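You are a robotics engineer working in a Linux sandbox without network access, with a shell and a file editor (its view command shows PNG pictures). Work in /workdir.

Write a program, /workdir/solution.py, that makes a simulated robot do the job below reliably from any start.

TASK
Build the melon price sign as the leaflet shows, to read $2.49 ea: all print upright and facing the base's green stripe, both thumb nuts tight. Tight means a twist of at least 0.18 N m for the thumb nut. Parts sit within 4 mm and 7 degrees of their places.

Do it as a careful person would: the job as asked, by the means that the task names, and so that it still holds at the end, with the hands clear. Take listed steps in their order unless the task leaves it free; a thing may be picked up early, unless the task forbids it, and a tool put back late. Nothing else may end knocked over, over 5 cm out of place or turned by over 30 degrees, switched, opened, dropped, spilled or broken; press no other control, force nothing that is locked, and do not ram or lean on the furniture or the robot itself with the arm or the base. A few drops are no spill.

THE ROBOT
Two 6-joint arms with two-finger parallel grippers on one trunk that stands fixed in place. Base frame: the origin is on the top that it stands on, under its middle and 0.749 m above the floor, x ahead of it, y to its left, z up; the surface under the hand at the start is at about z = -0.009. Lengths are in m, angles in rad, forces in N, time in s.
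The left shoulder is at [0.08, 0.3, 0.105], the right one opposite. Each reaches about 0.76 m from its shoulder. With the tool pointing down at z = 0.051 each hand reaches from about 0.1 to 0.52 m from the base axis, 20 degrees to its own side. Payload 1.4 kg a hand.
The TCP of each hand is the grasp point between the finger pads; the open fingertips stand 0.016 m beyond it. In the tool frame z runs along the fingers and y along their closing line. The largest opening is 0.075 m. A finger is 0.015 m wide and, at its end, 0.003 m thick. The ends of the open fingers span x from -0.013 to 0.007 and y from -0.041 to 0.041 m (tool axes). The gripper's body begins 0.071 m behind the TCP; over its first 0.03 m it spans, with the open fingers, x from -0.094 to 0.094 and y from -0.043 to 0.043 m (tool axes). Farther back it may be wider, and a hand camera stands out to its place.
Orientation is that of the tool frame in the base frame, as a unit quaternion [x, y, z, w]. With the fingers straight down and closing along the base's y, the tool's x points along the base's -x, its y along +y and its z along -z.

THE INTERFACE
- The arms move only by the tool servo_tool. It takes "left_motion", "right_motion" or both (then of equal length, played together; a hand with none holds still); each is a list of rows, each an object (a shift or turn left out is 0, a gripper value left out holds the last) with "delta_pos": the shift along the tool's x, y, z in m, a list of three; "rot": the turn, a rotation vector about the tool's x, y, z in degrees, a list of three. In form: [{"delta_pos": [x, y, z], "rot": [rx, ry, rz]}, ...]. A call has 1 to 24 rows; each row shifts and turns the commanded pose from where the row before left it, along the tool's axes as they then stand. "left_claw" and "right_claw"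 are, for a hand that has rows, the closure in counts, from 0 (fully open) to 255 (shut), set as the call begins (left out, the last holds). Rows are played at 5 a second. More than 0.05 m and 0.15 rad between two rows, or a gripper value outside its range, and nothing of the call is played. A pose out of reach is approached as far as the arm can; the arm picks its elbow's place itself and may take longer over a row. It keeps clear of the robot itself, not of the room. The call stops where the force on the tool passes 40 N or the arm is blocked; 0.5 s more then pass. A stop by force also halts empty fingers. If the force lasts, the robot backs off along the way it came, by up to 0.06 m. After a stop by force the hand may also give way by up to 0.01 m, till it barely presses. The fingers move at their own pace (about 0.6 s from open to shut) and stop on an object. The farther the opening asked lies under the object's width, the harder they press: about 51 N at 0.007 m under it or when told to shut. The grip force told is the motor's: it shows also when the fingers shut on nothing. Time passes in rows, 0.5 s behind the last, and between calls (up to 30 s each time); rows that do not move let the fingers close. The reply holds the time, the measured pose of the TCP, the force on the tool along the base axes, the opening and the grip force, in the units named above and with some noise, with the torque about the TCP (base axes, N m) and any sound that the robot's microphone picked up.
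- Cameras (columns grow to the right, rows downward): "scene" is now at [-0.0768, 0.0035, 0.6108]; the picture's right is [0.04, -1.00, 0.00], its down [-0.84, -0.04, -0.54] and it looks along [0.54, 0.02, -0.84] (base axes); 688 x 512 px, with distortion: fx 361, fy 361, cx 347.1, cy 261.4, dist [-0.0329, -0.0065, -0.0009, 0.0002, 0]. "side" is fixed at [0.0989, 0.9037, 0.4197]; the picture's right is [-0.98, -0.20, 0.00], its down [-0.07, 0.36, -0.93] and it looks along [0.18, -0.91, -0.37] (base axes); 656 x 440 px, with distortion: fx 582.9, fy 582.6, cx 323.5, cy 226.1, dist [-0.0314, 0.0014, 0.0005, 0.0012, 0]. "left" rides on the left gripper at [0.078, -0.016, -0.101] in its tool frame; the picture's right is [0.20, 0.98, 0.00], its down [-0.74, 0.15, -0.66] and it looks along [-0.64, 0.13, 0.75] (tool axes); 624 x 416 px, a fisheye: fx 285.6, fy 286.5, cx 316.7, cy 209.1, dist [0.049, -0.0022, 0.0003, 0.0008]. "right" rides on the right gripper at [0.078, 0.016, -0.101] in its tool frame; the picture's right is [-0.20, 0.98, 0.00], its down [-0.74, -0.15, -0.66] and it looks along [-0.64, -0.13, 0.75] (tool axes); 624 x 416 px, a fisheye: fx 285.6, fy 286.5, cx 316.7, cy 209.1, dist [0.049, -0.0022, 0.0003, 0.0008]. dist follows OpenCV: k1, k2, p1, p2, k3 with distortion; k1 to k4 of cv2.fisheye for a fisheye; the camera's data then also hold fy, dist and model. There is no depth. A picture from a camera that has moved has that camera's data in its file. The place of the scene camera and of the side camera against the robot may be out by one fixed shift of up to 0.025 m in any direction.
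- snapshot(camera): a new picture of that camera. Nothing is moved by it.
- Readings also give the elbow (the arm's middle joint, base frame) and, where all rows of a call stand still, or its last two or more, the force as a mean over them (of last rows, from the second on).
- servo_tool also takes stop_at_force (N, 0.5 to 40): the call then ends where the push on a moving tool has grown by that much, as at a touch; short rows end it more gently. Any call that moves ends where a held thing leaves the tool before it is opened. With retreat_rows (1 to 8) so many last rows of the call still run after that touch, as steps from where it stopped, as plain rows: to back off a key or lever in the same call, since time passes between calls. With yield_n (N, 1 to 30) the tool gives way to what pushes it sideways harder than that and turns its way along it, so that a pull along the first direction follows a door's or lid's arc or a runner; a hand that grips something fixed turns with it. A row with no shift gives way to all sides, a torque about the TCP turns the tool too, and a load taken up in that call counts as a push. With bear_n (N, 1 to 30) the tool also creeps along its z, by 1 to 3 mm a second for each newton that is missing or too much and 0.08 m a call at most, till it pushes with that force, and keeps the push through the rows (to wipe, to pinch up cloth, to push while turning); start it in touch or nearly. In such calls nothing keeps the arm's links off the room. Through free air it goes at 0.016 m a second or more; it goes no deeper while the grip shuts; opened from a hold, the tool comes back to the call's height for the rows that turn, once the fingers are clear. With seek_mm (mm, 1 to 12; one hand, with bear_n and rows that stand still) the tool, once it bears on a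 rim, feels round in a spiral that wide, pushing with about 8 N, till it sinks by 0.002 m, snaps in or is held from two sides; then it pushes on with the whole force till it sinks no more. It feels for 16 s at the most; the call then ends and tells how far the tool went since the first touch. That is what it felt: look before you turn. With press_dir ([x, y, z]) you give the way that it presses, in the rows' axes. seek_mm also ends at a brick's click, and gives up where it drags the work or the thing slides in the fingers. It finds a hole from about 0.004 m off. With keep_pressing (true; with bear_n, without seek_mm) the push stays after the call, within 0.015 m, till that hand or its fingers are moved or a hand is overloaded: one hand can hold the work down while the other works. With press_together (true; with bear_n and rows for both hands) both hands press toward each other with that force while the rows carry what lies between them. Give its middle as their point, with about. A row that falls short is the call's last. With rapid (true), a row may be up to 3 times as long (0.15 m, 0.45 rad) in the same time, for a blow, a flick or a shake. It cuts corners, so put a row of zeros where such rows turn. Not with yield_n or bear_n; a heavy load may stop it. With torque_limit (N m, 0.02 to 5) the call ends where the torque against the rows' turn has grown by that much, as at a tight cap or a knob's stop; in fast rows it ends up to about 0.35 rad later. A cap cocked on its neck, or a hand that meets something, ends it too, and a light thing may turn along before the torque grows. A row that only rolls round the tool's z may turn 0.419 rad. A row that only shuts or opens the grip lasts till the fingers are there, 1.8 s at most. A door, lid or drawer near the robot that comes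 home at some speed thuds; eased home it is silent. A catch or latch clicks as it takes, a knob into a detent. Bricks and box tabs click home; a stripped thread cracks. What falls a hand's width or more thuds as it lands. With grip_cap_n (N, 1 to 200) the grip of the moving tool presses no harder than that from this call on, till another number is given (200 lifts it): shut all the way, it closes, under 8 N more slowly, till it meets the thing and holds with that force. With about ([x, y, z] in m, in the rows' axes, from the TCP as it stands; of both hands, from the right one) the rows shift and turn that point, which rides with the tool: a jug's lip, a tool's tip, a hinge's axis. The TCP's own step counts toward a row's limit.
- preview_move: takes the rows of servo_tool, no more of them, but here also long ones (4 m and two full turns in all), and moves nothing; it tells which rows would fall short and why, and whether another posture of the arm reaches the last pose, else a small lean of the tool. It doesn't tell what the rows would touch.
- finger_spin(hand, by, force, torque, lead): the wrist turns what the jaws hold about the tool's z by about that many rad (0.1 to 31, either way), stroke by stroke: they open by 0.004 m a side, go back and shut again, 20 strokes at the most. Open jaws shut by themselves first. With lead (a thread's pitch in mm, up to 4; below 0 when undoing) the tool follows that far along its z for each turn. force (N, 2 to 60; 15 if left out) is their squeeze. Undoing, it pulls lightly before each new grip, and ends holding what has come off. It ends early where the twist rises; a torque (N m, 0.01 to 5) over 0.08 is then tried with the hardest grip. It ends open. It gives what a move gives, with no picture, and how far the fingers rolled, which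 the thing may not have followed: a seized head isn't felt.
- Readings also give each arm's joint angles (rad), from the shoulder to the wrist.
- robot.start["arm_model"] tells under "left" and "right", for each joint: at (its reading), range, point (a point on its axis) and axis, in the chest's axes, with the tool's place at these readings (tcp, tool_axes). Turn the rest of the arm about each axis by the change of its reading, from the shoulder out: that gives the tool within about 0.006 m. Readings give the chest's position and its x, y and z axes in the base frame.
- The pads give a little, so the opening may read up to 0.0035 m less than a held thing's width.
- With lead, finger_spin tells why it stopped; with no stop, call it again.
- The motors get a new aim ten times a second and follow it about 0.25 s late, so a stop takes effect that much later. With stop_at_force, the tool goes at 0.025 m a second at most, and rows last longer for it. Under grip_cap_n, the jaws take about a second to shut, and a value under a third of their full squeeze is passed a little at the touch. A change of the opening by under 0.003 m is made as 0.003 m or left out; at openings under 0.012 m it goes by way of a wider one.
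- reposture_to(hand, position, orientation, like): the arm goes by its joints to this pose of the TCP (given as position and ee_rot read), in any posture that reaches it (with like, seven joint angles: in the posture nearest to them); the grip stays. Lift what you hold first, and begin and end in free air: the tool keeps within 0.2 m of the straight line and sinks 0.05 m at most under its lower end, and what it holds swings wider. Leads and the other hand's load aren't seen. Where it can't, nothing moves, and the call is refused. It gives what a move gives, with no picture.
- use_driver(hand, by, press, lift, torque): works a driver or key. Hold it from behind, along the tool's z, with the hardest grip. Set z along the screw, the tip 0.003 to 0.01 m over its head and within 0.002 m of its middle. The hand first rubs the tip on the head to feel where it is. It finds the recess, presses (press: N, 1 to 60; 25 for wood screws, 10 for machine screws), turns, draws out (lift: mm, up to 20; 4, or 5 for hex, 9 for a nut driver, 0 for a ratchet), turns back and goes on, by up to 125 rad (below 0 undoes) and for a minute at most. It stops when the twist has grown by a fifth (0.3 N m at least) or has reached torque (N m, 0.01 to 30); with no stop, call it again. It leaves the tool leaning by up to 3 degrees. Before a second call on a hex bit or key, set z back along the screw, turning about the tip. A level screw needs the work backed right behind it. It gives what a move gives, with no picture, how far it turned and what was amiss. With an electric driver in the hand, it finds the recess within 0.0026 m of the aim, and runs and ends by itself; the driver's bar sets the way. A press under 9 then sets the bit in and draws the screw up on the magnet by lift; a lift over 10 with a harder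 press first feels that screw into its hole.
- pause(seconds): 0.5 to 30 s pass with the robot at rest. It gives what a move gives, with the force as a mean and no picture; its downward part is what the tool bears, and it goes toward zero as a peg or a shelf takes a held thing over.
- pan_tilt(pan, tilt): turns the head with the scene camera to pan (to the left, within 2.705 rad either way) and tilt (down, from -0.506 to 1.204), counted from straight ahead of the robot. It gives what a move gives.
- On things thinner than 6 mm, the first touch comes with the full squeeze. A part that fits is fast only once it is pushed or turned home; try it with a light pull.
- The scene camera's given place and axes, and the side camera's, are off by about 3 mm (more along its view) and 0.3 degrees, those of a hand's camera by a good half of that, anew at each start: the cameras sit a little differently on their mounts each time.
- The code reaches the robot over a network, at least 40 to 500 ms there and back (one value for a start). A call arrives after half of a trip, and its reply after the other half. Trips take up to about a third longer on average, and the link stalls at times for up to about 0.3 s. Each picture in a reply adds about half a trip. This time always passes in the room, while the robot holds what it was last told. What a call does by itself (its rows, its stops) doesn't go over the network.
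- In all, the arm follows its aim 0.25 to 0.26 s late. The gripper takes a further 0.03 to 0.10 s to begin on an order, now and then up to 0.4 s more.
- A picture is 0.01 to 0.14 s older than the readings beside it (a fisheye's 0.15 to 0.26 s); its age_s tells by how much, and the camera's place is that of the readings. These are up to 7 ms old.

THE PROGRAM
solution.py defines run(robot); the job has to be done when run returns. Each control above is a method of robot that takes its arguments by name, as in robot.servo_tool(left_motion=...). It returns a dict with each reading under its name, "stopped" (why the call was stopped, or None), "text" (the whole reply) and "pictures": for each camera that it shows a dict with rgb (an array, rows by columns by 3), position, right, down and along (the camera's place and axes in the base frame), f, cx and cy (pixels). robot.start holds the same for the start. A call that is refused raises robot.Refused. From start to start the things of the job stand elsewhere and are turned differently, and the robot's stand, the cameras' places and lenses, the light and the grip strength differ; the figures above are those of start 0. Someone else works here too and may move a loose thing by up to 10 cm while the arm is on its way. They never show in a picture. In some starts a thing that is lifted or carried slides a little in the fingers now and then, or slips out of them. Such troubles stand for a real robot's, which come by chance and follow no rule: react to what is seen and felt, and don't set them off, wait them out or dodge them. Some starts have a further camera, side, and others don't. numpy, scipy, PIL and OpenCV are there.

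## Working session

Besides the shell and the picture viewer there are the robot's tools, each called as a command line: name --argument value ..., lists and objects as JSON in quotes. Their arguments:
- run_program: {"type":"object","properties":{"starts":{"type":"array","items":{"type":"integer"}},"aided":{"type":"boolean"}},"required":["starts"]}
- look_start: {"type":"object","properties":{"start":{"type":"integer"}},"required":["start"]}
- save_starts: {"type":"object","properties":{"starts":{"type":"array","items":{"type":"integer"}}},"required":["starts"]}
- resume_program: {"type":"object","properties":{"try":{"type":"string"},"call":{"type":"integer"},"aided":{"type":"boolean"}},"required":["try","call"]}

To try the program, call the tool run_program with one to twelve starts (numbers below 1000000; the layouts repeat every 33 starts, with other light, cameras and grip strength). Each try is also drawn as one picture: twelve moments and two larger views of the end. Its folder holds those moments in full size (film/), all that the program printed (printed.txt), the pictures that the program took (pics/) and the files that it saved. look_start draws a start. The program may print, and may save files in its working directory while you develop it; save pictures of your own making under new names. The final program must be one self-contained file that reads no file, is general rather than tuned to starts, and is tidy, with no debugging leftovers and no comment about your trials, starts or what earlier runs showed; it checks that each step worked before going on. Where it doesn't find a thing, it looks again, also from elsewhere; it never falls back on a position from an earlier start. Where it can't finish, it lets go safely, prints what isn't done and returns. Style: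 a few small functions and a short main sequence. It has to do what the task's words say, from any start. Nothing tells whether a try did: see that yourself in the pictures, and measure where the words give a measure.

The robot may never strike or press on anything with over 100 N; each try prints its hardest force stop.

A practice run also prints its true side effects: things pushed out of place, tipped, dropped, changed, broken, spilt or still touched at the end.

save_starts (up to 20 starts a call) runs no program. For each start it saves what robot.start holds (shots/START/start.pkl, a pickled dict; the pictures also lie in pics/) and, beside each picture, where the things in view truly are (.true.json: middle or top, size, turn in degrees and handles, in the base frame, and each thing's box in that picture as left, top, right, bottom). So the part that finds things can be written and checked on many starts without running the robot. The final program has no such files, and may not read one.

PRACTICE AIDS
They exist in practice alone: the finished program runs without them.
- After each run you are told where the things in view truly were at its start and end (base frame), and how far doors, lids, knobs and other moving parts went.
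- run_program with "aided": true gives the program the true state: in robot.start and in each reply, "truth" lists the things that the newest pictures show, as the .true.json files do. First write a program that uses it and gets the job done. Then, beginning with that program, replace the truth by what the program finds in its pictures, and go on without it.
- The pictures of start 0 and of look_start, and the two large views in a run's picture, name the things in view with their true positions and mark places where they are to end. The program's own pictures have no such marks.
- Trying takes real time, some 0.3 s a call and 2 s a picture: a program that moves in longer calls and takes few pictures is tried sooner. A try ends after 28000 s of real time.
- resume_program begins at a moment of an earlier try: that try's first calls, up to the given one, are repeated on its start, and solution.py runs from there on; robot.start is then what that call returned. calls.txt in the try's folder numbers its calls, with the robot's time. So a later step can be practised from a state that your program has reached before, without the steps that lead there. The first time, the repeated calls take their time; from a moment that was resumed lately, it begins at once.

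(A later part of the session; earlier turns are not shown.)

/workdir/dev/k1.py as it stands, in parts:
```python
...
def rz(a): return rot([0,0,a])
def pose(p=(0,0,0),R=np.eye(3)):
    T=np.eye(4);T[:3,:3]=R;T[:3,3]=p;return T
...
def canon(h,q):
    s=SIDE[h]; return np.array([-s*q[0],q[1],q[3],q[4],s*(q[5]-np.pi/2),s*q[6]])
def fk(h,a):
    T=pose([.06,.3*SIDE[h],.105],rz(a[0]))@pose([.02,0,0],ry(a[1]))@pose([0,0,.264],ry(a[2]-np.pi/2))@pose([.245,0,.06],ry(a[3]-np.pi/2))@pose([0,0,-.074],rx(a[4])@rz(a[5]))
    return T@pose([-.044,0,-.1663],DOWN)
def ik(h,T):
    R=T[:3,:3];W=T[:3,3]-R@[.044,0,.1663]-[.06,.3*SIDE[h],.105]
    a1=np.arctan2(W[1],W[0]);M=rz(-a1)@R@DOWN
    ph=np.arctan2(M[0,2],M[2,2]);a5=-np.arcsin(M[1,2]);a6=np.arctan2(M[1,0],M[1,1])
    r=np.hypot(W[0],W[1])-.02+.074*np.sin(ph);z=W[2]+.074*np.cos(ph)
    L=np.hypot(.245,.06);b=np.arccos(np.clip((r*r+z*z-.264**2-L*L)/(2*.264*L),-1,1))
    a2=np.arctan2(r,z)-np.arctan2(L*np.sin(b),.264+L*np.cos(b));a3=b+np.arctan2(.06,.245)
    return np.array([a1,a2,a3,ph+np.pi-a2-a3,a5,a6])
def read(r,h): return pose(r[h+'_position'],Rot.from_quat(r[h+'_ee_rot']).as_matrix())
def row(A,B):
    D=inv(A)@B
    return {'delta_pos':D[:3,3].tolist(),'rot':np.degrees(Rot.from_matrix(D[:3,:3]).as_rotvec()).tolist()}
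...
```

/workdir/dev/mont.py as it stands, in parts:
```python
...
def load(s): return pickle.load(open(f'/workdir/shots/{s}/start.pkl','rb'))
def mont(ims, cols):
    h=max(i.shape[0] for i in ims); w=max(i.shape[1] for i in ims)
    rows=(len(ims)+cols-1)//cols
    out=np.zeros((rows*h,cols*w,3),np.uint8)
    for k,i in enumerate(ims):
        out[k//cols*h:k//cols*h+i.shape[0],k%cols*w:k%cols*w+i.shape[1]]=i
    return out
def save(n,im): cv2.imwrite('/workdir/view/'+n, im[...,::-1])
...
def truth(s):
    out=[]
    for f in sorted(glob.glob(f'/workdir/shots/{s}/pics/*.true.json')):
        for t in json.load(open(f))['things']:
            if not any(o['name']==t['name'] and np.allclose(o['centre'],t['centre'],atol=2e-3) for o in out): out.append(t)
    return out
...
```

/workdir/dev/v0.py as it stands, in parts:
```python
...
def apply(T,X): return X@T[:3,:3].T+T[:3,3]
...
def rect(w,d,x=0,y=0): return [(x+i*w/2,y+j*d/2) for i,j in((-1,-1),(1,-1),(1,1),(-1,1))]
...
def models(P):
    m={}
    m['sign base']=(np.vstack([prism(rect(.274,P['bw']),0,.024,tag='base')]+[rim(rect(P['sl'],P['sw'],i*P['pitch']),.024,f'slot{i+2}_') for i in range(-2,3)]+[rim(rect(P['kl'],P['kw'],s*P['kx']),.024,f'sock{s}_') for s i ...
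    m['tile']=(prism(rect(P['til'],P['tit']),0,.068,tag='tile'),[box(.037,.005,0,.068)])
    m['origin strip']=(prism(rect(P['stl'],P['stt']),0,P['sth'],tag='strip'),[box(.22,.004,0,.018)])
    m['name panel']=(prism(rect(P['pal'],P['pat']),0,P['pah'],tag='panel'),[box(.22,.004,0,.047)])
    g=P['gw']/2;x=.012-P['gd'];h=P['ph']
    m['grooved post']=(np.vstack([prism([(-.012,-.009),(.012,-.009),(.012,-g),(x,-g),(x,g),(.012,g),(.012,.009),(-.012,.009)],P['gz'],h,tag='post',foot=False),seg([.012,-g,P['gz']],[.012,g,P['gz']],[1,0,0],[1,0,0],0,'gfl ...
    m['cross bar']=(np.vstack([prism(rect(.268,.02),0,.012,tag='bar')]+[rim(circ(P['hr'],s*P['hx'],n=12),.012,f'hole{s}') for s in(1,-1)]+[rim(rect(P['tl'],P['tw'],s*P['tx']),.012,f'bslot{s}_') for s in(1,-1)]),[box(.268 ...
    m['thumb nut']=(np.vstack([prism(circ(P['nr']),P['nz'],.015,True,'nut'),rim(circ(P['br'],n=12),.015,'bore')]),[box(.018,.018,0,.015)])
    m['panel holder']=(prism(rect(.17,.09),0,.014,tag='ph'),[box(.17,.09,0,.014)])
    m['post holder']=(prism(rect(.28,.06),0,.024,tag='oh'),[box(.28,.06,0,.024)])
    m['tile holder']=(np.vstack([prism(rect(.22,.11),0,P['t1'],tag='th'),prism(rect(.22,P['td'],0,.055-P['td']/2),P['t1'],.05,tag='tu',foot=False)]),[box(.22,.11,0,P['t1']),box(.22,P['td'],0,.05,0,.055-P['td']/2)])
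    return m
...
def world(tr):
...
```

```bash
cd /workdir; cat > dev/lay.py <<'E'
from v0 import *
ims=[]
for s in range(33):
    tr=truth(s);im=np.full((250,380,3),255,np.uint8)
    P=lambda X:np.c_[190-X[:,1]*260,230-X[:,0]*260].astype(np.int32)
    W=world(tr);sz={'sign base':(.274,.09),'tile holder':(.22,.11),'post holder':(.28,.06),'panel holder':(.17,.09),'origin strip':(.22,.004),'name panel':(.22,.004),'cross bar':(.268,.02),'thumb nut':(.025,.025)}
    for t in tr:
        if t['name']=='leaflet': W.append(('leaflet',pose(t['centre'],rz(np.radians(t['yaw'])))));sz['leaflet']=t['size'][:2]
    for n,T in W:
        if n in sz:
            cv2.polylines(im,[P(apply(T,np.c_[rect(*sz[n]),np.zeros(4)]))],True,{'sign base':(255,0,0),'thumb nut':(200,150,0),'origin strip':(0,200,0),'cross bar':(0,0,255)}.get(n,(0,0,0)),1)
            if n in('sign base','origin strip','tile holder','name panel','post holder'): cv2.polylines(im,[P(apply(T,np.array([[0,0,0],[0,-.06,0]])))],True,(255,0,255),1)
    for y in(.3,-.3,0): cv2.circle(im,tuple(P(np.array([[.06*(y!=0),y]]))[0].tolist()),12,(100,100,100),-1)
    cv2.putText(im,str(s),(5,20),0,.6,(0,0,0));ims.append(im)
    print(s,len(W),sum(n=='thumb nut' for n,T in W),end='; ')
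save('lay.png',mont(ims,5))
E
cd dev; python3 lay.py
```

```text
0 21 2; 1 21 2; 2 21 2; 3 21 2; 4 21 2; 5 21 2; 6 21 2; 7 21 2; 8 21 2; 9 21 2; 10 21 2; 11 21 2; 12 22 2; 13 21 2; 14 21 2; 15 21 2; 16 22 2; 17 21 2; 18 22 2; 19 21 2; 20 21 2; 21 21 2; 22 21 2; 23 21 2; 24 21 2; 25 21 2; 26 21 2; 27 21 2; 28 21 2; 29 21 2; 30 21 2; 31 21 2; 32 22 2; 
```

View /workdir/view/lay.png

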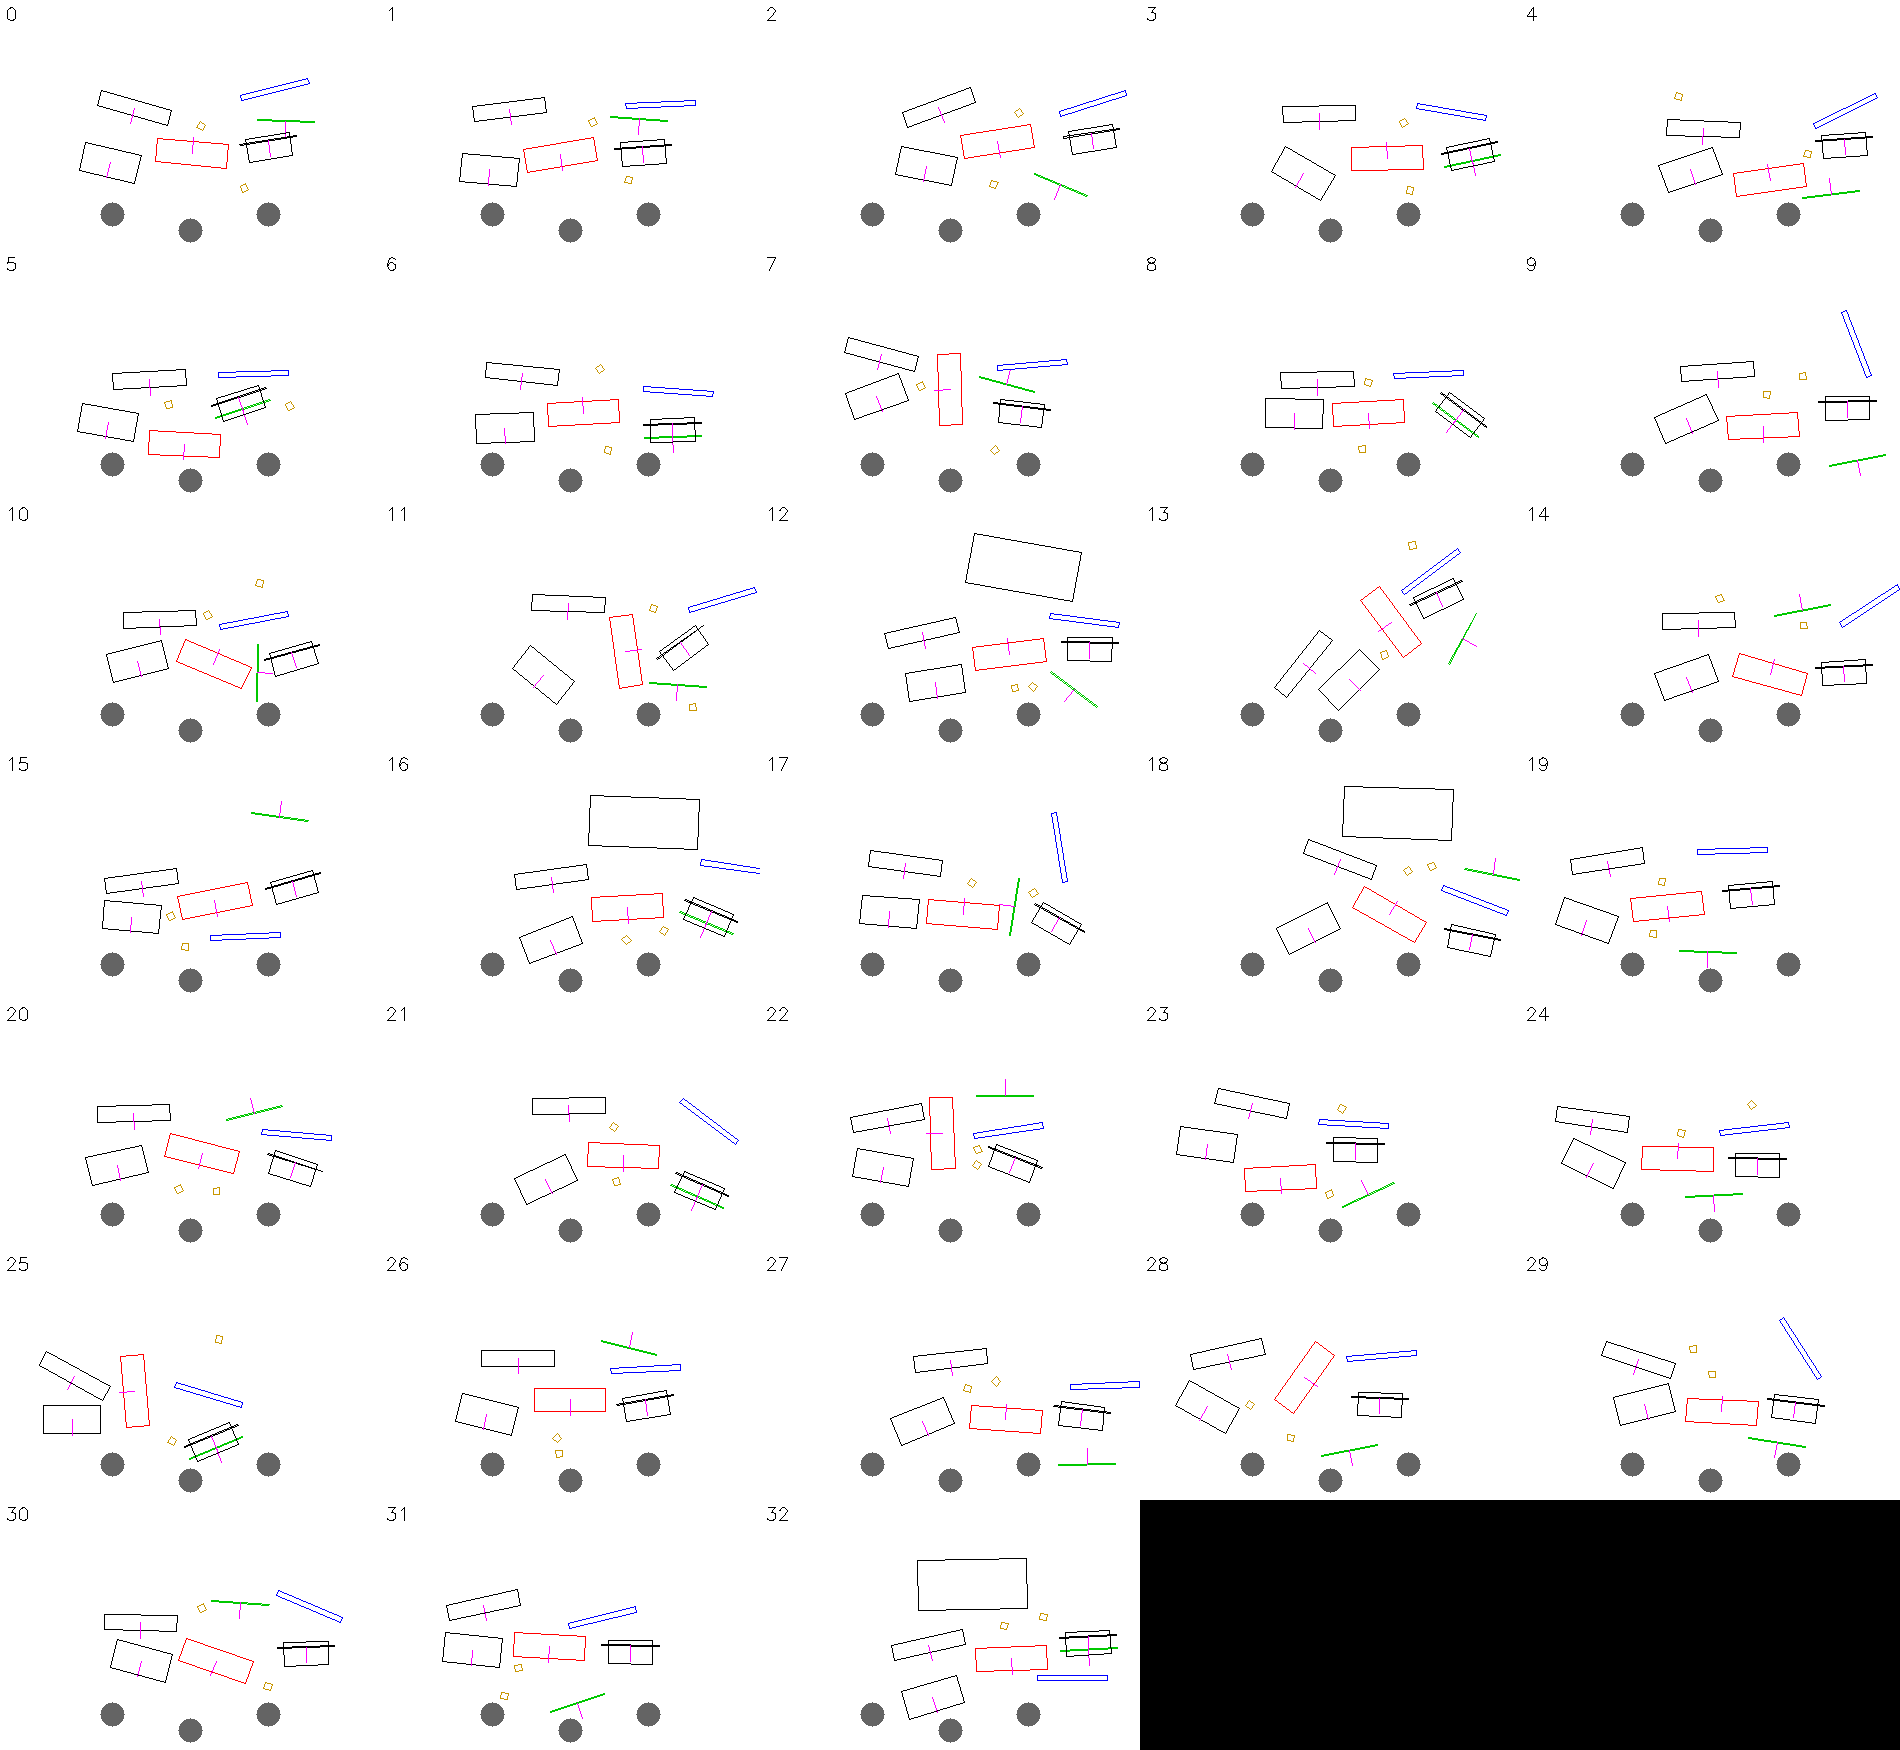

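```bash
mkdir -p /workdir/src; cd /workdir; cat > src/a_geom.py <<'E'
import itertools

import cv2
import numpy as np
from scipy.spatial.transform import Rotation

# ---------------------------------------------------------------- geometry

PI = np.pi
norm = np.linalg.norm
inv = np.linalg.inv


def shift(x=0., y=0., z=0.):
    """Translation as a 4x4 pose; like the other helpers it takes arrays too."""
    p = np.stack(np.broadcast_arrays(x, y, z), -1)
    T = np.tile(np.eye(4), p.shape[:-1] + (1, 1))
    T[..., :3, 3] = p
    return T


def turn(axis, angle):
    """Rotation about the axis 'x', 'y' or 'z' as a 4x4 pose."""
    i, j = {'x': (1, 2), 'y': (2, 0), 'z': (0, 1)}[axis]
    T = np.tile(np.eye(4), np.shape(angle) + (1, 1))
    T[..., i, i] = T[..., j, j] = np.cos(angle)
    T[..., j, i] = np.sin(angle)
    T[..., i, j] = -T[..., j, i]
    return T


def twist(d):
    """Pose from a shift and a rotation vector."""
    T = np.eye(4)
    T[:3, 3], T[:3, :3] = d[:3], cv2.Rodrigues(np.array(d[3:], float))[0]
    return T


def untwist(T):
    return np.r_[T[:3, 3], Rotation.from_matrix(T[:3, :3]).as_rotvec()]


def adjoint(T):
    """Carries small twists from the frame T into the frame that T is given in."""
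    A = np.zeros((6, 6))
    x, y, z = T[:3, 3]
    A[:3, :3] = A[3:, 3:] = T[:3, :3]
    A[:3, 3:] = np.array([[0, -z, y], [z, 0, -x], [-y, x, 0]]) @ T[:3, :3]
    return A


def apply(T, points):
    return points @ np.swapaxes(T[..., :3, :3], -1, -2) + T[..., None, :3, 3]


# ---------------------------------------------------------------- arm kinematics

SIDE = {'left': 1, 'right': -1}
DOWN = np.diag([-1., 1, -1, 1])
LOW = np.array([-2.5, -1.5, .06, -1.53, -1.53, -2.06])
HIGH = np.array([2.5, 2.03, 3.03, 1.535, 1.53, 2.06])


def links(hand, q):
    """Frames of the six links and of the tool for joint angles q."""
    T = [shift(.06, .3 * SIDE[hand], .064) @ turn('z', q[..., 0])]
    for step in (shift(.02, 0, .041) @ turn('y', q[..., 1]),
                 shift(z=.264) @ turn('y', q[..., 2] - PI / 2),
                 shift(.245, 0, .06) @ turn('y', q[..., 3] - PI / 2),
                 shift(z=-.074) @ turn('x', q[..., 4]),
                 shift(z=-.035) @ turn('z', q[..., 5]),
                 shift(-.044, 0, -.1313) @ DOWN):
        T.append(T[-1] @ step)
    return T


def joints_for(hand, T):
    """Joint angles that put the tool at T; out of reach they lie beyond the limits."""
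    wrist = (T @ [-.044, 0, -.1663, 1])[..., :3] - [.06, .3 * SIDE[hand], .105]
    pan = np.arctan2(wrist[..., 1], wrist[..., 0])
    M = turn('z', -pan) @ T @ DOWN
    pitch = np.arctan2(M[..., 0, 2], M[..., 2, 2])
    r = np.hypot(wrist[..., 0], wrist[..., 1]) - .02 + .074 * np.sin(pitch)
    z = wrist[..., 2] + .074 * np.cos(pitch)
    upper, fore = .264, np.hypot(.245, .06)
    bend = np.arccos(np.clip((r * r + z * z - upper ** 2 - fore ** 2) / (2 * upper * fore), -1, 1))
    shoulder = np.arctan2(r, z) - np.arctan2(fore * np.sin(bend), upper + fore * np.cos(bend))
    elbow = bend + np.arctan2(.06, .245)
    return np.stack([pan, shoulder, elbow, pitch + PI - shoulder - elbow,
                     -np.arcsin(np.clip(M[..., 1, 2], -1, 1)),
                     np.arctan2(M[..., 1, 0], M[..., 1, 1])], -1)


def slack(q):
    """How far the joints are from their nearest limit."""
    return np.minimum(q - LOW, HIGH - q).min(-1)
E
cat > dev/reach.py <<'E'
import os; os.environ['OMP_NUM_THREADS']='1'
import sys; sys.path.insert(0,'/workdir/dev')
from v0 import world,truth
exec(open('/workdir/src/a_geom.py').read())
def jobs(s):
    W=world(truth(s));g=lambda n:[T for k,T in W if k==n];B=g('sign base')[0];H=g('tile holder')[0]
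    J=[]
    for k,(i,b) in enumerate([(1,0),(3,0),(2,1),(0,0),(1,1)]):
        J.append(('t%d'%k,H@shift((i-1.5)*.054,.035 if b else -.035,.038 if b else .006),[B@shift((k-2)*.041,0,.012)],.02,.06,[0,PI],50))
    for k,P in enumerate(g('grooved post')):
        J.append(('p%d'%k,P,[B@turn('z',k*PI)@shift(-.116,0,.005)],.027,.125,np.arange(4)*PI/2,90))
    J.append(('st',g('origin strip')[0],[B@shift(0,0,.0815)],.072,.02,[0,PI],35))
    J.append(('pa',g('name panel')[0],[B@shift(0,0,.099)],.055,.035,[0,PI],40))
    J.append(('ba',g('cross bar')[0],[B@shift(0,0,.148)@turn('z',a) for a in(0,PI)],.028,.018,[0,PI],35))
    for k,P in enumerate(g('thumb nut')):
        J.append(('n%d'%k,P,[B@turn('z',k*PI)@shift(-.1185,0,.16)@turn('z',a) for a in np.arange(12)*PI/6],.016,.018,np.arange(12)*PI/6,35))
    J.append(('me',g('melon topper')[0],[B@shift(-.045,0,.151)],.015,.035,[0,PI],45))
    J.append(('sr',g('star topper')[0],[B@shift(.045,0,.151)],.015,.04,[0,PI],45))
    return J
for s in range(33):
    o=''
    for n,P,Ds,up,gz,yaws,mt in jobs(s):
        Y,Tt=[a.ravel() for a in np.meshgrid(yaws,np.arange(-mt,mt+1,5))]
        G=shift(z=gz)@turn('z',Y)@turn('y',np.radians(Tt))@DOWN
        res=[];pk=[];pl=[]
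        for h in SIDE:
            ok=lambda T,up:(slack(joints_for(h,T@G))>.06)&(slack(joints_for(h,shift(z=up)@T@G))>.06)
            a=ok(P,.025);b=np.any([ok(D,up) for D in Ds],0)
            if (a&b).any(): res.append((abs(Tt[a&b]).min(),h[0]))
            pk.append(h[0]*int(a.any()));pl.append(h[0]*int(b.any()))
        o+=' %s:%-6s'%(n,'%s%d'%(min(res)[::-1]) if res else '!'+''.join(pk).upper()+'>'+''.join(pl).upper())
    print('%2d'%s,o)
E
python3 dev/reach.py
```

```text
 0  t0:l10    t1:l0     t2:l0     t3:l0     t4:l0     p0:l35    p1:l15    st:r10    pa:r15    ba:r15    n0:r10    n1:l10    me:l25    sr:l20   
 1  t0:l0     t1:l0     t2:l0     t3:r15    t4:l5     p0:l10    p1:!LR>LR st:l10    pa:l15    ba:l15    n0:l15    n1:r15    me:l15    sr:l20   
 2  t0:r10    t1:r0     t2:r10    t3:l15    t4:l15    p0:l20    p1:!LR>LR st:r10    pa:l30    ba:l30    n0:r15    n1:r10    me:l35    sr:l30   
 3  t0:r10    t1:r0     t2:r5     t3:l20    t4:l15    p0:r30    p1:l25    st:r5     pa:!LR>L  ba:l30    n0:r10    n1:r10    me:!LR>L  sr:!LR>LR
 4  t0:r0     t1:r0     t2:r5     t3:!LR>LR t4:!LR>LR p0:r30    p1:l15    st:l25    pa:!LR>L  ba:l30    n0:r15    n1:r10    me:!LR>L  sr:!LR>L 
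 5  t0:l0     t1:l0     t2:l0     t3:l10    t4:l0     p0:l0     p1:!LR>LR st:r10    pa:r10    ba:l10    n0:l10    n1:r10    me:l10    sr:l15   
 6  t0:l15    t1:!LR>LR t2:l0     t3:l0     t4:l0     p0:!LR>LR p1:l5     st:r5     pa:r10    ba:r10    n0:r10    n1:l10    me:!LR>LR sr:l15   
 7  t0:l15    t1:r25    t2:l0     t3:l0     t4:l0     p0:l30    p1:r45    st:l20    pa:r20    ba:l25    n0:l30    n1:r10    me:l30    sr:l25   
 8  t0:l0     t1:r0     t2:l15    t3:l20    t4:l20    p0:l10    p1:!LR>LR st:r5     pa:r10    ba:r15    n0:r10    n1:r10    me:r15    sr:l35   
 9  t0:r5     t1:r0     t2:r15    t3:r10    t4:l15    p0:l15    p1:!LR>LR st:l30    pa:l30    ba:l30    n0:r10    n1:r15    me:r20    sr:l30   
10  t0:!LR>LR t1:!LR>LR t2:!LR>LR t3:l0     t4:l0     p0:!LR>LR p1:l5     st:r5     pa:r10    ba:r10    n0:r15    n1:l15    me:!LR>LR sr:!LR>LR
11  t0:!LR>R  t1:!LR>R  t2:!LR>R  t3:l50    t4:l40    p0:!LR>LR p1:l25    st:r5     pa:r5     ba:r15    n0:r15    n1:r15    me:!LR>R  sr:!LR>R 
12  t0:r0     t1:r0     t2:r0     t3:r5     t4:r5     p0:r30    p1:l20    st:r10    pa:!LR>L  ba:l30    n0:r10    n1:r10    me:!LR>L  sr:!LR>L 
13  t0:r5     t1:r0     t2:r0     t3:r0     t4:r0     p0:r40    p1:l20    st:!LR>R  pa:!LR>R  ba:r15    n0:l25    n1:r10    me:r20    sr:r15   
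14  t0:r0     t1:r0     t2:!LR>LR t3:!LR>LR t4:!LR>LR p0:!LR>LR p1:l20    st:r10    pa:r20    ba:r25    n0:r20    n1:r15    me:!LR>L  sr:!LR>LR
15  t0:l0     t1:l5     t2:l10    t3:l15    t4:l20    p0:l5     p1:!LR>LR st:!L>LR  pa:r10    ba:r10    n0:l10    n1:r10    me:l20    sr:r30   
16  t0:r0     t1:r0     t2:r0     t3:r5     t4:r10    p0:l20    p1:!LR>LR st:r10    pa:l30    ba:l30    n0:r10    n1:r10    me:r25    sr:l30   
17  t0:l10    t1:!LR>LR t2:l0     t3:l0     t4:l0     p0:!LR>LR p1:l10    st:l20    pa:r10    ba:r10    n0:r10    n1:l10    me:!LR>LR sr:l20   
18  t0:r0     t1:r5     t2:!LR>LR t3:!LR>LR t4:!LR>LR p0:!LR>LR p1:r25    st:!LR>R  pa:r10    ba:r15    n0:r20    n1:r10    me:!LR>LR sr:!LR>R 
19  t0:l0     t1:l0     t2:l10    t3:r15    t4:r10    p0:l15    p1:!LR>LR st:l5     pa:l20    ba:l15    n0:l10    n1:l15    me:l25    sr:l20   
20  t0:l0     t1:l0     t2:l0     t3:l5     t4:l15    p0:l10    p1:!LR>LR st:r10    pa:r10    ba:r15    n0:l10    n1:r10    me:r20    sr:r20   
21  t0:r0     t1:r0     t2:r10    t3:r10    t4:l15    p0:l25    p1:!LR>LR st:r5     pa:r20    ba:r20    n0:r10    n1:r10    me:r20    sr:l30   
22  t0:l15    t1:l5     t2:l0     t3:l0     t4:l0     p0:r30    p1:l10    st:l20    pa:r30    ba:l25    n0:l30    n1:l15    me:r35    sr:r30   
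23  t0:l0     t1:l0     t2:l5     t3:r10    t4:r10    p0:l20    p1:l35    st:!LR>LR pa:l15    ba:l20    n0:l20    n1:l15    me:r30    sr:l15   
24  t0:l0     t1:l0     t2:l0     t3:l0     t4:l0     p0:l20    p1:l15    st:l15    pa:!LR>LR ba:l15    n0:l15    n1:l10    me:l15    sr:l25   
25  t0:l0     t1:l0     t2:l0     t3:l0     t4:l0     p0:l15    p1:!LR>LR st:!LR>L  pa:!LR>L  ba:l10    n0:l20    n1:l10    me:l15    sr:l15   
26  t0:l0     t1:l0     t2:l0     t3:r10    t4:l10    p0:l10    p1:!LR>LR st:r15    pa:l20    ba:l20    n0:l10    n1:r10    me:l20    sr:r20   
27  t0:r5     t1:r0     t2:!LR>LR t3:!LR>LR t4:!LR>LR p0:!LR>LR p1:l25    st:r15    pa:r15    ba:r25    n0:r10    n1:r10    me:!LR>L  sr:!LR>LR
28  t0:!LR>L  t1:!LR>L  t2:!LR>L  t3:!LR>L  t4:!LR>L  p0:l15    p1:!LR>LR st:l10    pa:l15    ba:l15    n0:l10    n1:l30    me:l15    sr:l20   
29  t0:l10    t1:!LR>LR t2:l0     t3:l0     t4:l0     p0:l25    p1:l10    st:r5     pa:r10    ba:r10    n0:r10    n1:l10    me:l25    sr:l20   
30  t0:l0     t1:l0     t2:l10    t3:l15    t4:l20    p0:l10    p1:!LR>LR st:r5     pa:l30    ba:r10    n0:l15    n1:r10    me:r20    sr:r20   
31  t0:l0     t1:l0     t2:l0     t3:r10    t4:l0     p0:l15    p1:!LR>LR st:l10    pa:l15    ba:l15    n0:l10    n1:r15    me:l15    sr:l20   
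32  t0:r0     t1:r0     t2:r0     t3:r5     t4:r5     p0:l20    p1:r30    st:l25    pa:l30    ba:l30    n0:r10    n1:r10    me:l35    sr:l25   
```

```bash
cd /workdir; df -h . | tail -1; cat > dev/p5.py <<'E'
def run(robot):
    rng=np.random.default_rng(1)
    cmd={h:read(robot.start,h) for h in SIDE};log=[]
    def go(h,a,still=0,n=1,tag='',**kw):
        a0=ik(h,cmd[h])
        while True:
            Ts=[cmd[h]]+[fk(h,a0+(a-a0)*(i+1)/n) for i in range(n)]
            rows=[row(A,B) for A,B in zip(Ts,Ts[1:])]
            if max(np.linalg.norm(r['delta_pos']) for r in rows)<.04 and max(np.linalg.norm(r['rot']) for r in rows)<8: break
            n+=1
        rows+=[{'delta_pos':[0,0,0]}]*still
        for i in range(0,len(rows),24):
            r=robot.servo_tool(**{h+'_motion':rows[i:i+24]},**kw)
            if r['stopped']: print(r['stopped'])
        cmd[h]=Ts[-1];r.pop('truth',0)
        q=canon(h,r[h+'_joint angles']);T=fk(h,q);T[:3,3]=r[h+'_position'];q=ik(h,T)
        log.append((h,tag,a.copy(),q,r))
        return q
    HOME=np.array([0,-.3,1.3,1.45,0,0])
    for h in SIDE: go(h,np.array([ik(h,cmd[h])[0],.1,1.2,1.45,0,0]));go(h,HOME)
    h='right'
    A=np.array([0,.15,1.4,1.25,0.1,.5]);q=go(h,A)
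    for k in range(170):
        j=k%6;d=np.zeros(6);d[j]=np.radians(rng.uniform(.1,.9))*np.sign(A[j]-q[j]+rng.normal()*.005)
        q=go(h,q+d,tag=j)
    pickle.dump(log,open('log.pkl','wb'))
E
cat dev/k1.py dev/p5.py > solution.py
```

```text
/dev/vda        252G  1.9G   80G   3% /
```

run_program --starts '[8,20]' --aided true

```text
start 8: the program ran to its end; ended at 183 s after 175 calls; force stops 0; side effects: none; picture: runs/009_start8/film.png
truly, at the start (base frame, m): sign base middle [0.257, -0.149, 0.005], turned -87.0 degrees; nine tile middle [0.222, 0.219, 0.033], turned -91.0 degrees; dollar tile middle [0.221, 0.165, 0.033], turned -91.0 degrees; two tile middle [0.219, 0.057, 0.033], turned -91.0 degrees; each tile middle [0.291, 0.164, 0.065], turned -91.0 degrees; four tile middle [0.29, 0.11, 0.065], turned -91.0 degrees; grooved post middle [0.384, 0.15, 0.081], turned -89.0 degrees; grooved post middle [0.385, 0.09, 0.081], turned -89.0 degrees; origin strip middle [0.23, -0.484, 0.01], turned -127.0 degrees; name panel middle [0.27, -0.514, 0.02], turned -127.0 degrees; cross bar middle [0.406, -0.38, -0.001], turned -87.0 degrees; melon topper middle [0.388, -0.062, 0.03], turned -89.0 degrees; star topper middle [0.386, 0.02, 0.041], turned -89.0 degrees; thumb nut middle [0.375, -0.147, 0.0], turned 75.0 degrees; thumb nut middle [0.118, -0.124, 0.0], turned -83.0 degrees; five tile middle [0.292, 0.218, 0.065], turned -91.0 degrees
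truly, at the end (base frame, m): sign base middle [0.257, -0.149, 0.005], turned -87.0 degrees; nine tile middle [0.222, 0.219, 0.033], turned -91.0 degrees; dollar tile middle [0.221, 0.165, 0.033], turned -91.0 degrees; two tile middle [0.219, 0.057, 0.033], turned -91.0 degrees; each tile middle [0.291, 0.164, 0.065], turned -91.0 degrees; four tile middle [0.29, 0.11, 0.065], turned -91.0 degrees; grooved post middle [0.384, 0.15, 0.081], turned -89.0 degrees; grooved post middle [0.385, 0.09, 0.081], turned -89.0 degrees; origin strip middle [0.23, -0.484, 0.01], turned -127.0 degrees; name panel middle [0.27, -0.514, 0.02], turned -127.0 degrees; cross bar middle [0.406, -0.38, -0.001], turned -87.0 degrees; melon topper middle [0.388, -0.062, 0.03], turned -89.0 degrees; star topper middle [0.386, 0.02, 0.041], turned -89.0 degrees; thumb nut middle [0.375, -0.147, 0.0], turned 75.0 degrees; thumb nut middle [0.118, -0.124, 0.0], turned -83.0 degrees; five tile middle [0.292, 0.218, 0.065], turned -91.0 degrees

start 20: the program ran to its end; ended at 142 s after 175 calls; force stops 0; side effects: none; picture: runs/009_start20/film.png
truly, at the start (base frame, m): sign base middle [0.293, -0.047, 0.005], turned -104.0 degrees; nine tile middle [0.196, 0.352, 0.033], turned -77.0 degrees; dollar tile middle [0.208, 0.299, 0.033], turned -77.0 degrees; two tile middle [0.232, 0.194, 0.033], turned -77.0 degrees; each tile middle [0.276, 0.315, 0.065], turned -77.0 degrees; four tile middle [0.288, 0.262, 0.065], turned -77.0 degrees; grooved post middle [0.445, 0.318, 0.081], turned -88.0 degrees; grooved post middle [0.447, 0.258, 0.081], turned -88.0 degrees; origin strip middle [0.449, -0.247, 0.002], turned 104.0 degrees; name panel middle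 [0.259, -0.404, 0.021], turned -108.0 degrees; cross bar middle [0.364, -0.41, -0.001], turned -95.0 degrees; melon topper middle [0.451, 0.106, 0.03], turned -88.0 degrees; star topper middle [0.449, 0.188, 0.042], turned -88.0 degrees; thumb nut middle [0.158, 0.043, 0.001], turned -63.0 degrees; thumb nut middle [0.149, -0.102, 0.001], turned -176.0 degrees; three tile middle [0.3, 0.209, 0.065], turned -77.0 degrees
truly, at the end (base frame, m): sign base middle [0.293, -0.047, 0.005], turned -104.0 degrees; nine tile middle [0.196, 0.352, 0.033], turned -77.0 degrees; dollar tile middle [0.208, 0.299, 0.033], turned -77.0 degrees; two tile middle [0.232, 0.194, 0.033], turned -77.0 degrees; each tile middle [0.276, 0.315, 0.065], turned -77.0 degrees; four tile middle [0.288, 0.262, 0.065], turned -77.0 degrees; grooved post middle [0.445, 0.318, 0.081], turned -88.0 degrees; grooved post middle [0.447, 0.258, 0.081], turned -88.0 degrees; origin strip middle [0.449, -0.247, 0.002], turned 104.0 degrees; name panel middle [0.259, -0.404, 0.021], turned -108.0 degrees; cross bar middle [0.364, -0.41, -0.001], turned -95.0 degrees; melon topper middle [0.451, 0.106, 0.03], turned -88.0 degrees; star topper middle [0.449, 0.188, 0.042], turned -88.0 degrees; thumb nut middle [0.158, 0.043, 0.001], turned -63.0 degrees; thumb nut middle [0.149, -0.102, 0.001], turned -176.0 degrees; panel holder middle [0.235, -0.397, 0.0], turned -108.0 degrees
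```

```bash
cd /workdir; cat > dev/a9.py <<'E'
import pickle,numpy as np
np.set_printoptions(precision=2,suppress=True,linewidth=200)
for s in(8,20):
    L=pickle.load(open(f'runs/009_start{s}/log.pkl','rb'))[4:]
    C=np.degrees([l[2] for l in L]);Q=np.degrees([l[3] for l in L]);d=C[1:]-Q[:-1];m=Q[1:]-Q[:-1]
    for j in range(6):
        i=np.flatnonzero(abs(d[:,j])>.01);o=np.argsort(abs(d[i,j]));i=i[o]
        print(j,'others rms',np.sqrt((m[i]**2).mean(0)))
        for sg in(1,-1):
            k=i[d[i,j]*sg>0];print('   ',sg,' '.join('%d>%d'%(100*a*sg,100*b*sg) for a,b in zip(d[k,j],m[k,j])))
E
python3 dev/a9.py
```

```text
0 others rms [0.3  0.08 0.11 0.09 0.07 0.07]
    1 10>4 11>1 15>13 15>12 17>9 22>19 25>14 29>25 30>19 38>15 43>33 50>32 56>14 60>29 70>33 71>43 72>37 72>30 75>37 77>33 77>37 82>50 87>42
    -1 31>8 36>21 39>7 46>35 52>28 86>69
1 others rms [0.11 0.13 0.11 0.11 0.07 0.07]
    1 11>0 14>-2 15>2 16>11 21>1 23>4 34>0 34>5 39>14 49>9 53>14 67>28 68>10 71>10 72>27 85>15
    -1 20>0 20>5 22>0 26>-7 27>0 33>4 40>6 59>19 70>6 74>35 76>17 86>2 87>-2
2 others rms [0.08 0.08 0.38 0.15 0.04 0.06]
    1 32>43 34>14 35>33 39>11 70>46 74>58 83>100
    -1 20>-12 21>3 21>-14 22>7 32>-3 37>36 40>0 44>15 47>51 50>12 53>28 54>-20 63>-13 65>13 69>-1 71>70 74>54 77>11 78>40 83>71 88>28
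3 others rms [0.08 0.06 0.1  0.19 0.05 0.06]
    1 
    -1 16>-16 16>0 19>0 20>0 23>1 24>-7 26>-9 26>-8 30>-2 32>15 34>11 35>0 39>5 42>-17 49>16 50>3 52>7 58>27 59>-1 60>15 61>1 69>48 73>39 74>46 76>16 80>0 83>26 85>0
4 others rms [0.07 0.06 0.12 0.12 0.25 0.08]
    1 39>34 41>12 49>7 50>10 53>12 54>8 59>13 70>13 72>25 78>40 78>55 87>36
    -1 10>0 12>12 13>-1 19>-2 29>16 32>0 35>0 37>11 43>-3 44>32 61>28 65>28 74>38 76>29 77>41 85>28
5 others rms [0.07 0.07 0.1  0.09 0.09 0.19]
    1 20>5 41>38 45>22 46>28 48>38 61>22 70>20 83>24
    -1 11>9 12>1 15>-3 17>4 17>9 19>6 22>11 24>0 25>5 25>0 26>-4 43>31 47>10 48>24 49>11 56>30 58>-4 63>16 70>0 89>23
0 others rms [0.32 0.07 0.14 0.09 0.05 0.08]
    1 17>5 25>15 30>14 50>30 71>32 75>41 77>49 87>63
    -1 10>0 11>6 15>9 15>9 22>8 29>8 31>22 36>20 38>20 39>25 43>26 46>32 52>20 56>32 60>28 70>32 72>35 72>43 77>42 82>58 86>52
1 others rms [0.09 0.12 0.13 0.11 0.06 0.07]
    1 11>0 14>-14 15>-3 16>4 21>4 22>5 23>9 34>0 34>0 39>-3 40>9 53>27 67>6 68>-10 70>0 71>22 72>11 85>5 86>27 87>25
    -1 20>0 20>10 26>2 27>0 33>0 49>-2 59>25 74>7 76>1
2 others rms [0.09 0.08 0.15 0.12 0.07 0.07]
    1 
    -1 20>10 21>17 21>-6 22>0 32>-5 32>4 34>2 35>-18 37>1 39>1 40>0 44>20 47>0 50>-8 53>4 54>-12 63>0 65>6 69>5 70>0 71>-1 74>20 74>60 77>7 78>23 83>0 83>-4 88>14
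3 others rms [0.06 0.07 0.13 0.22 0.07 0.07]
    1 16>16 20>14 23>-2 24>14 26>-2 26>8 32>9 34>7 39>-5 42>5 49>47 50>-3 52>25 58>16 59>51 60>18 61>17 76>19 85>39
    -1 16>2 19>0 30>37 35>17 69>13 73>7 74>36 80>25 83>27
4 others rms [0.09 0.08 0.1  0.08 0.35 0.05]
    1 19>1 29>3 39>-1 41>1 43>12 44>41 49>29 53>11 59>2 65>38 70>41 72>41 78>40 85>58 87>51
    -1 10>-12 12>-1 13>1 32>23 35>0 37>16 50>24 54>45 61>42 74>57 76>58 77>58 78>53
5 others rms [0.06 0.08 0.11 0.1  0.07 0.28]
    1 12>1 22>25 24>5 25>13 41>23 45>31 46>24 48>18 48>17 56>24 58>24 61>25 70>17 70>36
    -1 11>-3 15>-3 17>7 17>4 19>-3 20>0 25>4 26>-3 43>32 47>49 49>43 63>45 83>48 89>63
```

```bash
cd /workdir; cat > dev/a9.py <<'E'
import pickle,numpy as np,sys
sys.path.insert(0,'dev')
from k1 import *
np.set_printoptions(precision=2,suppress=True,linewidth=200)
L=pickle.load(open(f'runs/009_start8/log.pkl','rb'))[4:]
for a,b in list(zip(L,L[1:]))[:60]:
    d=np.degrees(b[2]-a[3])
    if abs(d).max()<.4: print(b[1],'%5.2f'%d[b[1]],np.degrees(b[3]-a[3]),(np.array(b[4]['right_position'])-a[4]['right_position'])*1000,(1000*(np.array(b[4]['right_joint angles'])-a[4]['right_joint angles'])).round())
print(L[5][4]['text'][:900])
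for r in('006_start8','007_start20','008_start20'):
    L=pickle.load(open(f'runs/{r}/log.pkl','rb'))
    D=[np.r_[np.array(b[3][b[0]+'_joint angles'])-a[3][b[0]+'_joint angles'],np.array(b[3][b[0]+'_position'])-a[3][b[0]+'_position']] for a,b in zip(L,L[1:]) if a[0]==b[0] and abs(a[2]-b[2]).max()<2e-4]
    if D: print(r,len(D),1000*np.sqrt(np.mean(np.square(D),0)))
E
python3 dev/a9.py; cat runs/008_start20/o.txt
```

```text
1  0.22 [-0.04  0.02  0.   -0.02  0.01  0.03] [ 0.1 -0.2 -0.1] [0. 0. 0. 0. 0. 0. 0.]
2  0.35 [ 0.02 -0.01  0.14  0.04 -0.01 -0.02] [-0.6  0.1 -0.7] [0. 0. 0. 3. 0. 0. 0.]
0 -0.36 [-0.22 -0.03  0.    0.03  0.03 -0.02] [-0.2 -1.2  0.1] [-2.  0.  0.  0.  0.  0.  2.]
1  0.34 [ 0.08 -0.01  0.03 -0.02  0.01  0.03] [ 0.   0.5 -0.1] [2. 0. 0. 0. 0. 0. 0.]
2 -0.21 [-0.05 -0.11  0.12 -0.14 -0.02 -0.07] [ 0.  -0.3  0.1] [-2.  0.  0. -2.  0.  0.  0.]
3 -0.26 [-0.08  0.07 -0.15  0.08  0.01  0.03] [ 0.2 -0.5  0.3] [-1.  0.  0.  0.  0.  0.  0.]
2 -0.23 [ 0.    0.01 -0.08  0.07 -0.   -0.12] [-0.1  0.1  0.3] [0. 0. 0. 0. 0. 0. 2.]
3 -0.19 [0. 0. 0. 0. 0. 0.] [0. 0. 0.] [0. 0. 0. 0. 0. 0. 0.]
1  0.15 [ 0.13 -0.02  0.    0.02  0.01  0.04] [-0.1  0.8  0.1] [3. 0. 0. 0. 0. 0. 0.]
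3 -0.31 [-0.04  0.04 -0.07  0.02 -0.03 -0.18] [ 0.1 -0.2  0.1] [-2.  0.  0.  0.  0.  0.  2.]
3 -0.17 [-0.03  0.14 -0.18  0.16  0.01  0.03] [ 0.1 -0.2  0. ] [0. 2. 0. 0. 0. 0. 0.]
0  0.11 [ 0.05 -0.09  0.1  -0.12  0.02  0.06] [0.1 0.3 0.1] [ 2. -2.  0.  0.  0.  0.  0.]
2 -0.33 [ 0.07 -0.06  0.03 -0.03 -0.1  -0.08] [-0.1  0.2  0.2] [ 2.  0.  0. -2.  1.  2.  2.]
1  0.12 [-0.11 -0.    0.02 -0.01  0.15  0.11] [ 0.  -0.3 -0.1] [ 0.  0.  0.  0.  0. -2.  0.]
4 -0.30 [ 0.05 -0.17  0.35 -0.26 -0.17 -0.15] [-0.3 -0.1 -0.6] [-2. -1.  0.  2. -2.  2.  0.]
5 -0.27 [ 0.06 -0.03  0.17  0.04  0.02  0.05] [-0.7  0.4 -0.7] [2. 0. 0. 3. 0. 0. 0.]
0  0.15 [ 0.13  0.01  0.01 -0.02 -0.01 -0.02] [ 0.1  0.8 -0.1] [2. 0. 0. 0. 0. 0. 0.]
1  0.23 [-0.07  0.05  0.11 -0.04  0.02  0.07] [-0.1 -0.4 -0.8] [ 0.  0.  0.  4. -2.  0.  0.]
2  0.35 [ 0.03 -0.03  0.33 -0.14 -0.01 -0.03] [-0.5  0.2 -1.4] [0. 0. 0. 3. 0. 0. 0.]
3 -0.24 [ 0.04  0.06 -0.07  0.07 -0.01 -0.03] [0.  0.2 0. ] [0. 1. 0. 0. 0. 0. 0.]
4 -0.10 [-0.02 -0.05  0.05 -0.05  0.01  0.02] [ 0.  -0.1  0.1] [ 0. -1.  0.  0.  0.  0.  0.]
4 -0.37 [ 0.11  0.04 -0.08  0.1  -0.11  0.01] [-0.1  0.3  0.1] [ 2. -1.  0.  2.  0.  2.  0.]
5 -0.26 [-0.11 -0.06  0.1  -0.1   0.11 -0.01] [ 0.  -0.3 -0.1] [-2.  1.  0. -2.  0. -2.  0.]
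0  0.29 [ 0.26  0.01  0.01 -0.03 -0.12 -0.03] [ 0.1  1.2 -0.1] [4. 0. 0. 0. 0. 2. 0.]
1  0.16 [-0.09  0.03 -0.03  0.02  0.15  0.09] [ 0.1 -0.2  0. ] [ 0.  0.  0.  0.  0. -2.  0.]
3 -0.20 [-0.05  0.   -0.    0.01  0.02  0.05] [ 0.  -0.3  0. ] [0. 0. 0. 0. 0. 0. 0.]
time: 12.9
left_position: [0.295, 0.2985, 0.3269]
left_ee_rot: [0.002, 0.942, -0.004, 0.336]
left_contact_force: [1.4, -0.2, 2.0]
left_wrist_torque: [-0.04, 0.02, -0.02]
left_grip_width: 0.0751
left_finger_force: 0.1
left_joint angles: [0.003, -0.293, 0.0, 1.293, 1.457, 1.566, 0.002]
left_elbow: [0.0031, 0.2999, 0.3582]
right_position: [0.4056, -0.3033, 0.1932]
right_ee_rot: [-0.25, 0.952, 0.002, 0.177]
right_contact_force: [-0.8, 0.2, 0.0]
right_wrist_torque: [-0.05, 0.01, 0.05]
right_grip_width: 0.0751
right_finger_force: 0.0
right_joint angles: [0.007, 0.14, 0.0, 1.403, 1.253, 1.48, -0.49]
right_elbow: [0.1169, -0.3001, 0.3659]
right joints allow a turn about the tool's z of: [2.618, -1.571]
chest position: [-0.0001, 0.0, 0.1051]
chest axes: [[1.0, 0.0, 0.0], [0.0, 1.0, 0.0], [0.0, 0.0, 1.0]]
006_start8 20 [0.5  1.14 0.   1.58 0.84 1.16 1.3  0.25 0.46 0.14]
007_start20 64 [0.25 0.43 0.   0.88 0.73 0.35 0.63 0.19 0.07 0.21]
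repeat 20mm
   x  0.2 -0.3  0.0  0.7  0.8  0.9  1.0  0.6
   y  0.4  0.6  0.6  0.6  0.1  0.6  0.2 -0.3
   z -1.7 -2.5 -1.1 -0.5 -2.2 -0.5 -0.1 -3.0
   p  0.5  0.7  0.6  0.5  0.8  0.6  0.6  0.7
tiny
   x  0.5  0.5  0.5  0.5  0.5  0.5  0.5  0.5  0.5  0.5  0.5  0.5
   y -0.2 -0.2 -0.2 -0.2 -0.2 -0.2 -0.2 -0.2 -0.2 -0.2 -0.2 -0.2
   z -3.1 -3.1 -3.1 -3.1 -3.1 -3.1 -3.1 -3.1 -3.1 -3.1 -3.1 -3.1
   p  0.7  0.7  0.7  0.7  0.7  0.7  0.7  0.7  0.7  0.7  0.7  0.7
small
   x  0.5  0.5  0.5  0.5  0.5  0.5  0.5  0.5  0.5  0.5  0.5  0.5
   y -0.2 -0.2  0.2  0.2  0.2 -0.4 -0.4 -0.4 -0.7 -0.7 -0.7 -0.7
   z -3.4 -3.1 -3.4 -3.0 -3.3 -2.9 -3.2 -2.9 -3.2 -2.9 -3.2 -2.9
   p  0.7  0.7  0.7  0.7  0.7  0.7  0.7  0.7  0.7  0.7  0.7  0.7
x ramp .5
   x  0.2 -0.3 -0.7 -1.2 -1.7 -2.2 -2.6 -3.1 -3.6 -2.5 -2.9 -3.5 -3.6 -3.0 -2.2 -2.7 -3.1 -2.8 -2.0 -2.5 -1.6 -2.1 -1.3 -1.8 -1.5 -1.4 -0.7 -1.2 -1.5 -1.3
   y -0.5 -0.5 -0.5 -0.5 -0.5 -0.3 -0.9 -0.5 -0.4  0.1 -0.4 -0.4 -0.3 -0.1 -0.1 -0.1  0.1  0.0  0.2  0.2  0.0  0.0  0.0  0.0 -0.6 -0.3 -0.2 -0.2  0.0 -0.4
   z -2.9 -2.9 -2.9 -2.9 -3.0 -3.0 -3.1 -3.0 -3.0 -0.6 -0.6 -0.6 -0.9  0.0 -0.1 -0.1 -0.4 -0.6 -0.4 -0.4 -0.6 -0.6 -0.7 -0.7 -0.5 -0.5 -0.2 -0.3 -1.1 -1.2
   p  0.7  0.7  0.7  0.7  0.7  0.7  0.8  0.7  0.8  0.3  0.3  0.3  0.3  0.1  0.1  0.1  0.1  0.1  0.1  0.1  0.1  0.1 -0.1 -0.1 -0.0 -0.2 -0.1 -0.1 -0.1  0.1
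z ramp -.5
   x -1.3 -1.3 -1.3 -1.3 -1.2 -0.6  0.0  0.0  0.0  0.2  0.2  0.0 -0.2 -0.2 -0.2  0.2  0.0  0.0  0.1  0.1  0.3  0.3  0.1  0.1  0.2  0.1  0.1  0.2  0.3  0.4
   y -0.4 -0.1 -0.4 -0.1 -0.4 -0.4 -0.3 -0.3 -0.3  0.3  0.3 -0.1  0.1  0.1  0.1  0.3  0.1  0.1 -0.5 -0.5 -0.4 -0.4  0.1  0.0  0.0 -0.2 -0.2 -0.2 -0.1 -0.1
   z -0.7 -0.2  0.0  0.5  0.9  1.8  2.2  2.7  3.2  2.0  2.5  1.4 -0.8 -0.3  0.2  0.7 -0.8 -0.3 -0.4  0.1 -0.2  0.3 -1.3 -0.8 -1.1 -2.0 -1.5 -1.2 -2.1 -2.1
   p  0.1 -0.1 -0.1 -0.1  0.1 -0.2 -0.3 -0.3 -0.3 -0.3 -0.3 -0.2  0.2  0.2  0.2 -0.1  0.3  0.2  0.1  0.1  0.2  0.2  0.3  0.3  0.3  0.5  0.5  0.3  0.5  0.5
y ramp 1 slow
   x  0.7  0.7  0.2  0.0  0.3  0.3  0.4 -0.1  0.2  0.2  0.1  0.2  0.0  0.1 -0.1
   y -0.6 -1.2 -1.1 -1.1 -1.0 -1.7 -1.1 -0.5 -0.8 -0.8 -0.7 -0.8 -0.7 -0.8  0.0
   z -2.6 -2.6 -3.0 -3.0 -3.0 -3.0 -3.0 -2.9 -3.0 -3.4 -3.1 -3.5 -3.5 -3.5 -3.4
   p  0.5  0.5  0.5  0.5  0.5  0.5  0.5  0.5  0.5  0.6  0.5  0.6  0.6  0.6  0.6
repeat 6mm slow
   x  1.2  0.5  0.8  0.2  0.4  0.8
   y -0.2  1.0  0.0 -0.2 -0.1  0.2
   z -3.7 -3.6 -2.7 -3.4 -2.3 -2.2
   p  0.7  0.7  0.6  0.6  0.5  0.5Traceback (most recent call last):
  File "/workdir/dev/a9.py", line 11, in <module>
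    L=pickle.load(open(f'runs/{r}/log.pkl','rb'))
                  ~~~~^^^^^^^^^^^^^^^^^^^^^^^^^^
FileNotFoundError: [Errno 2] No such file or directory: 'runs/008_start20/log.pkl'
```

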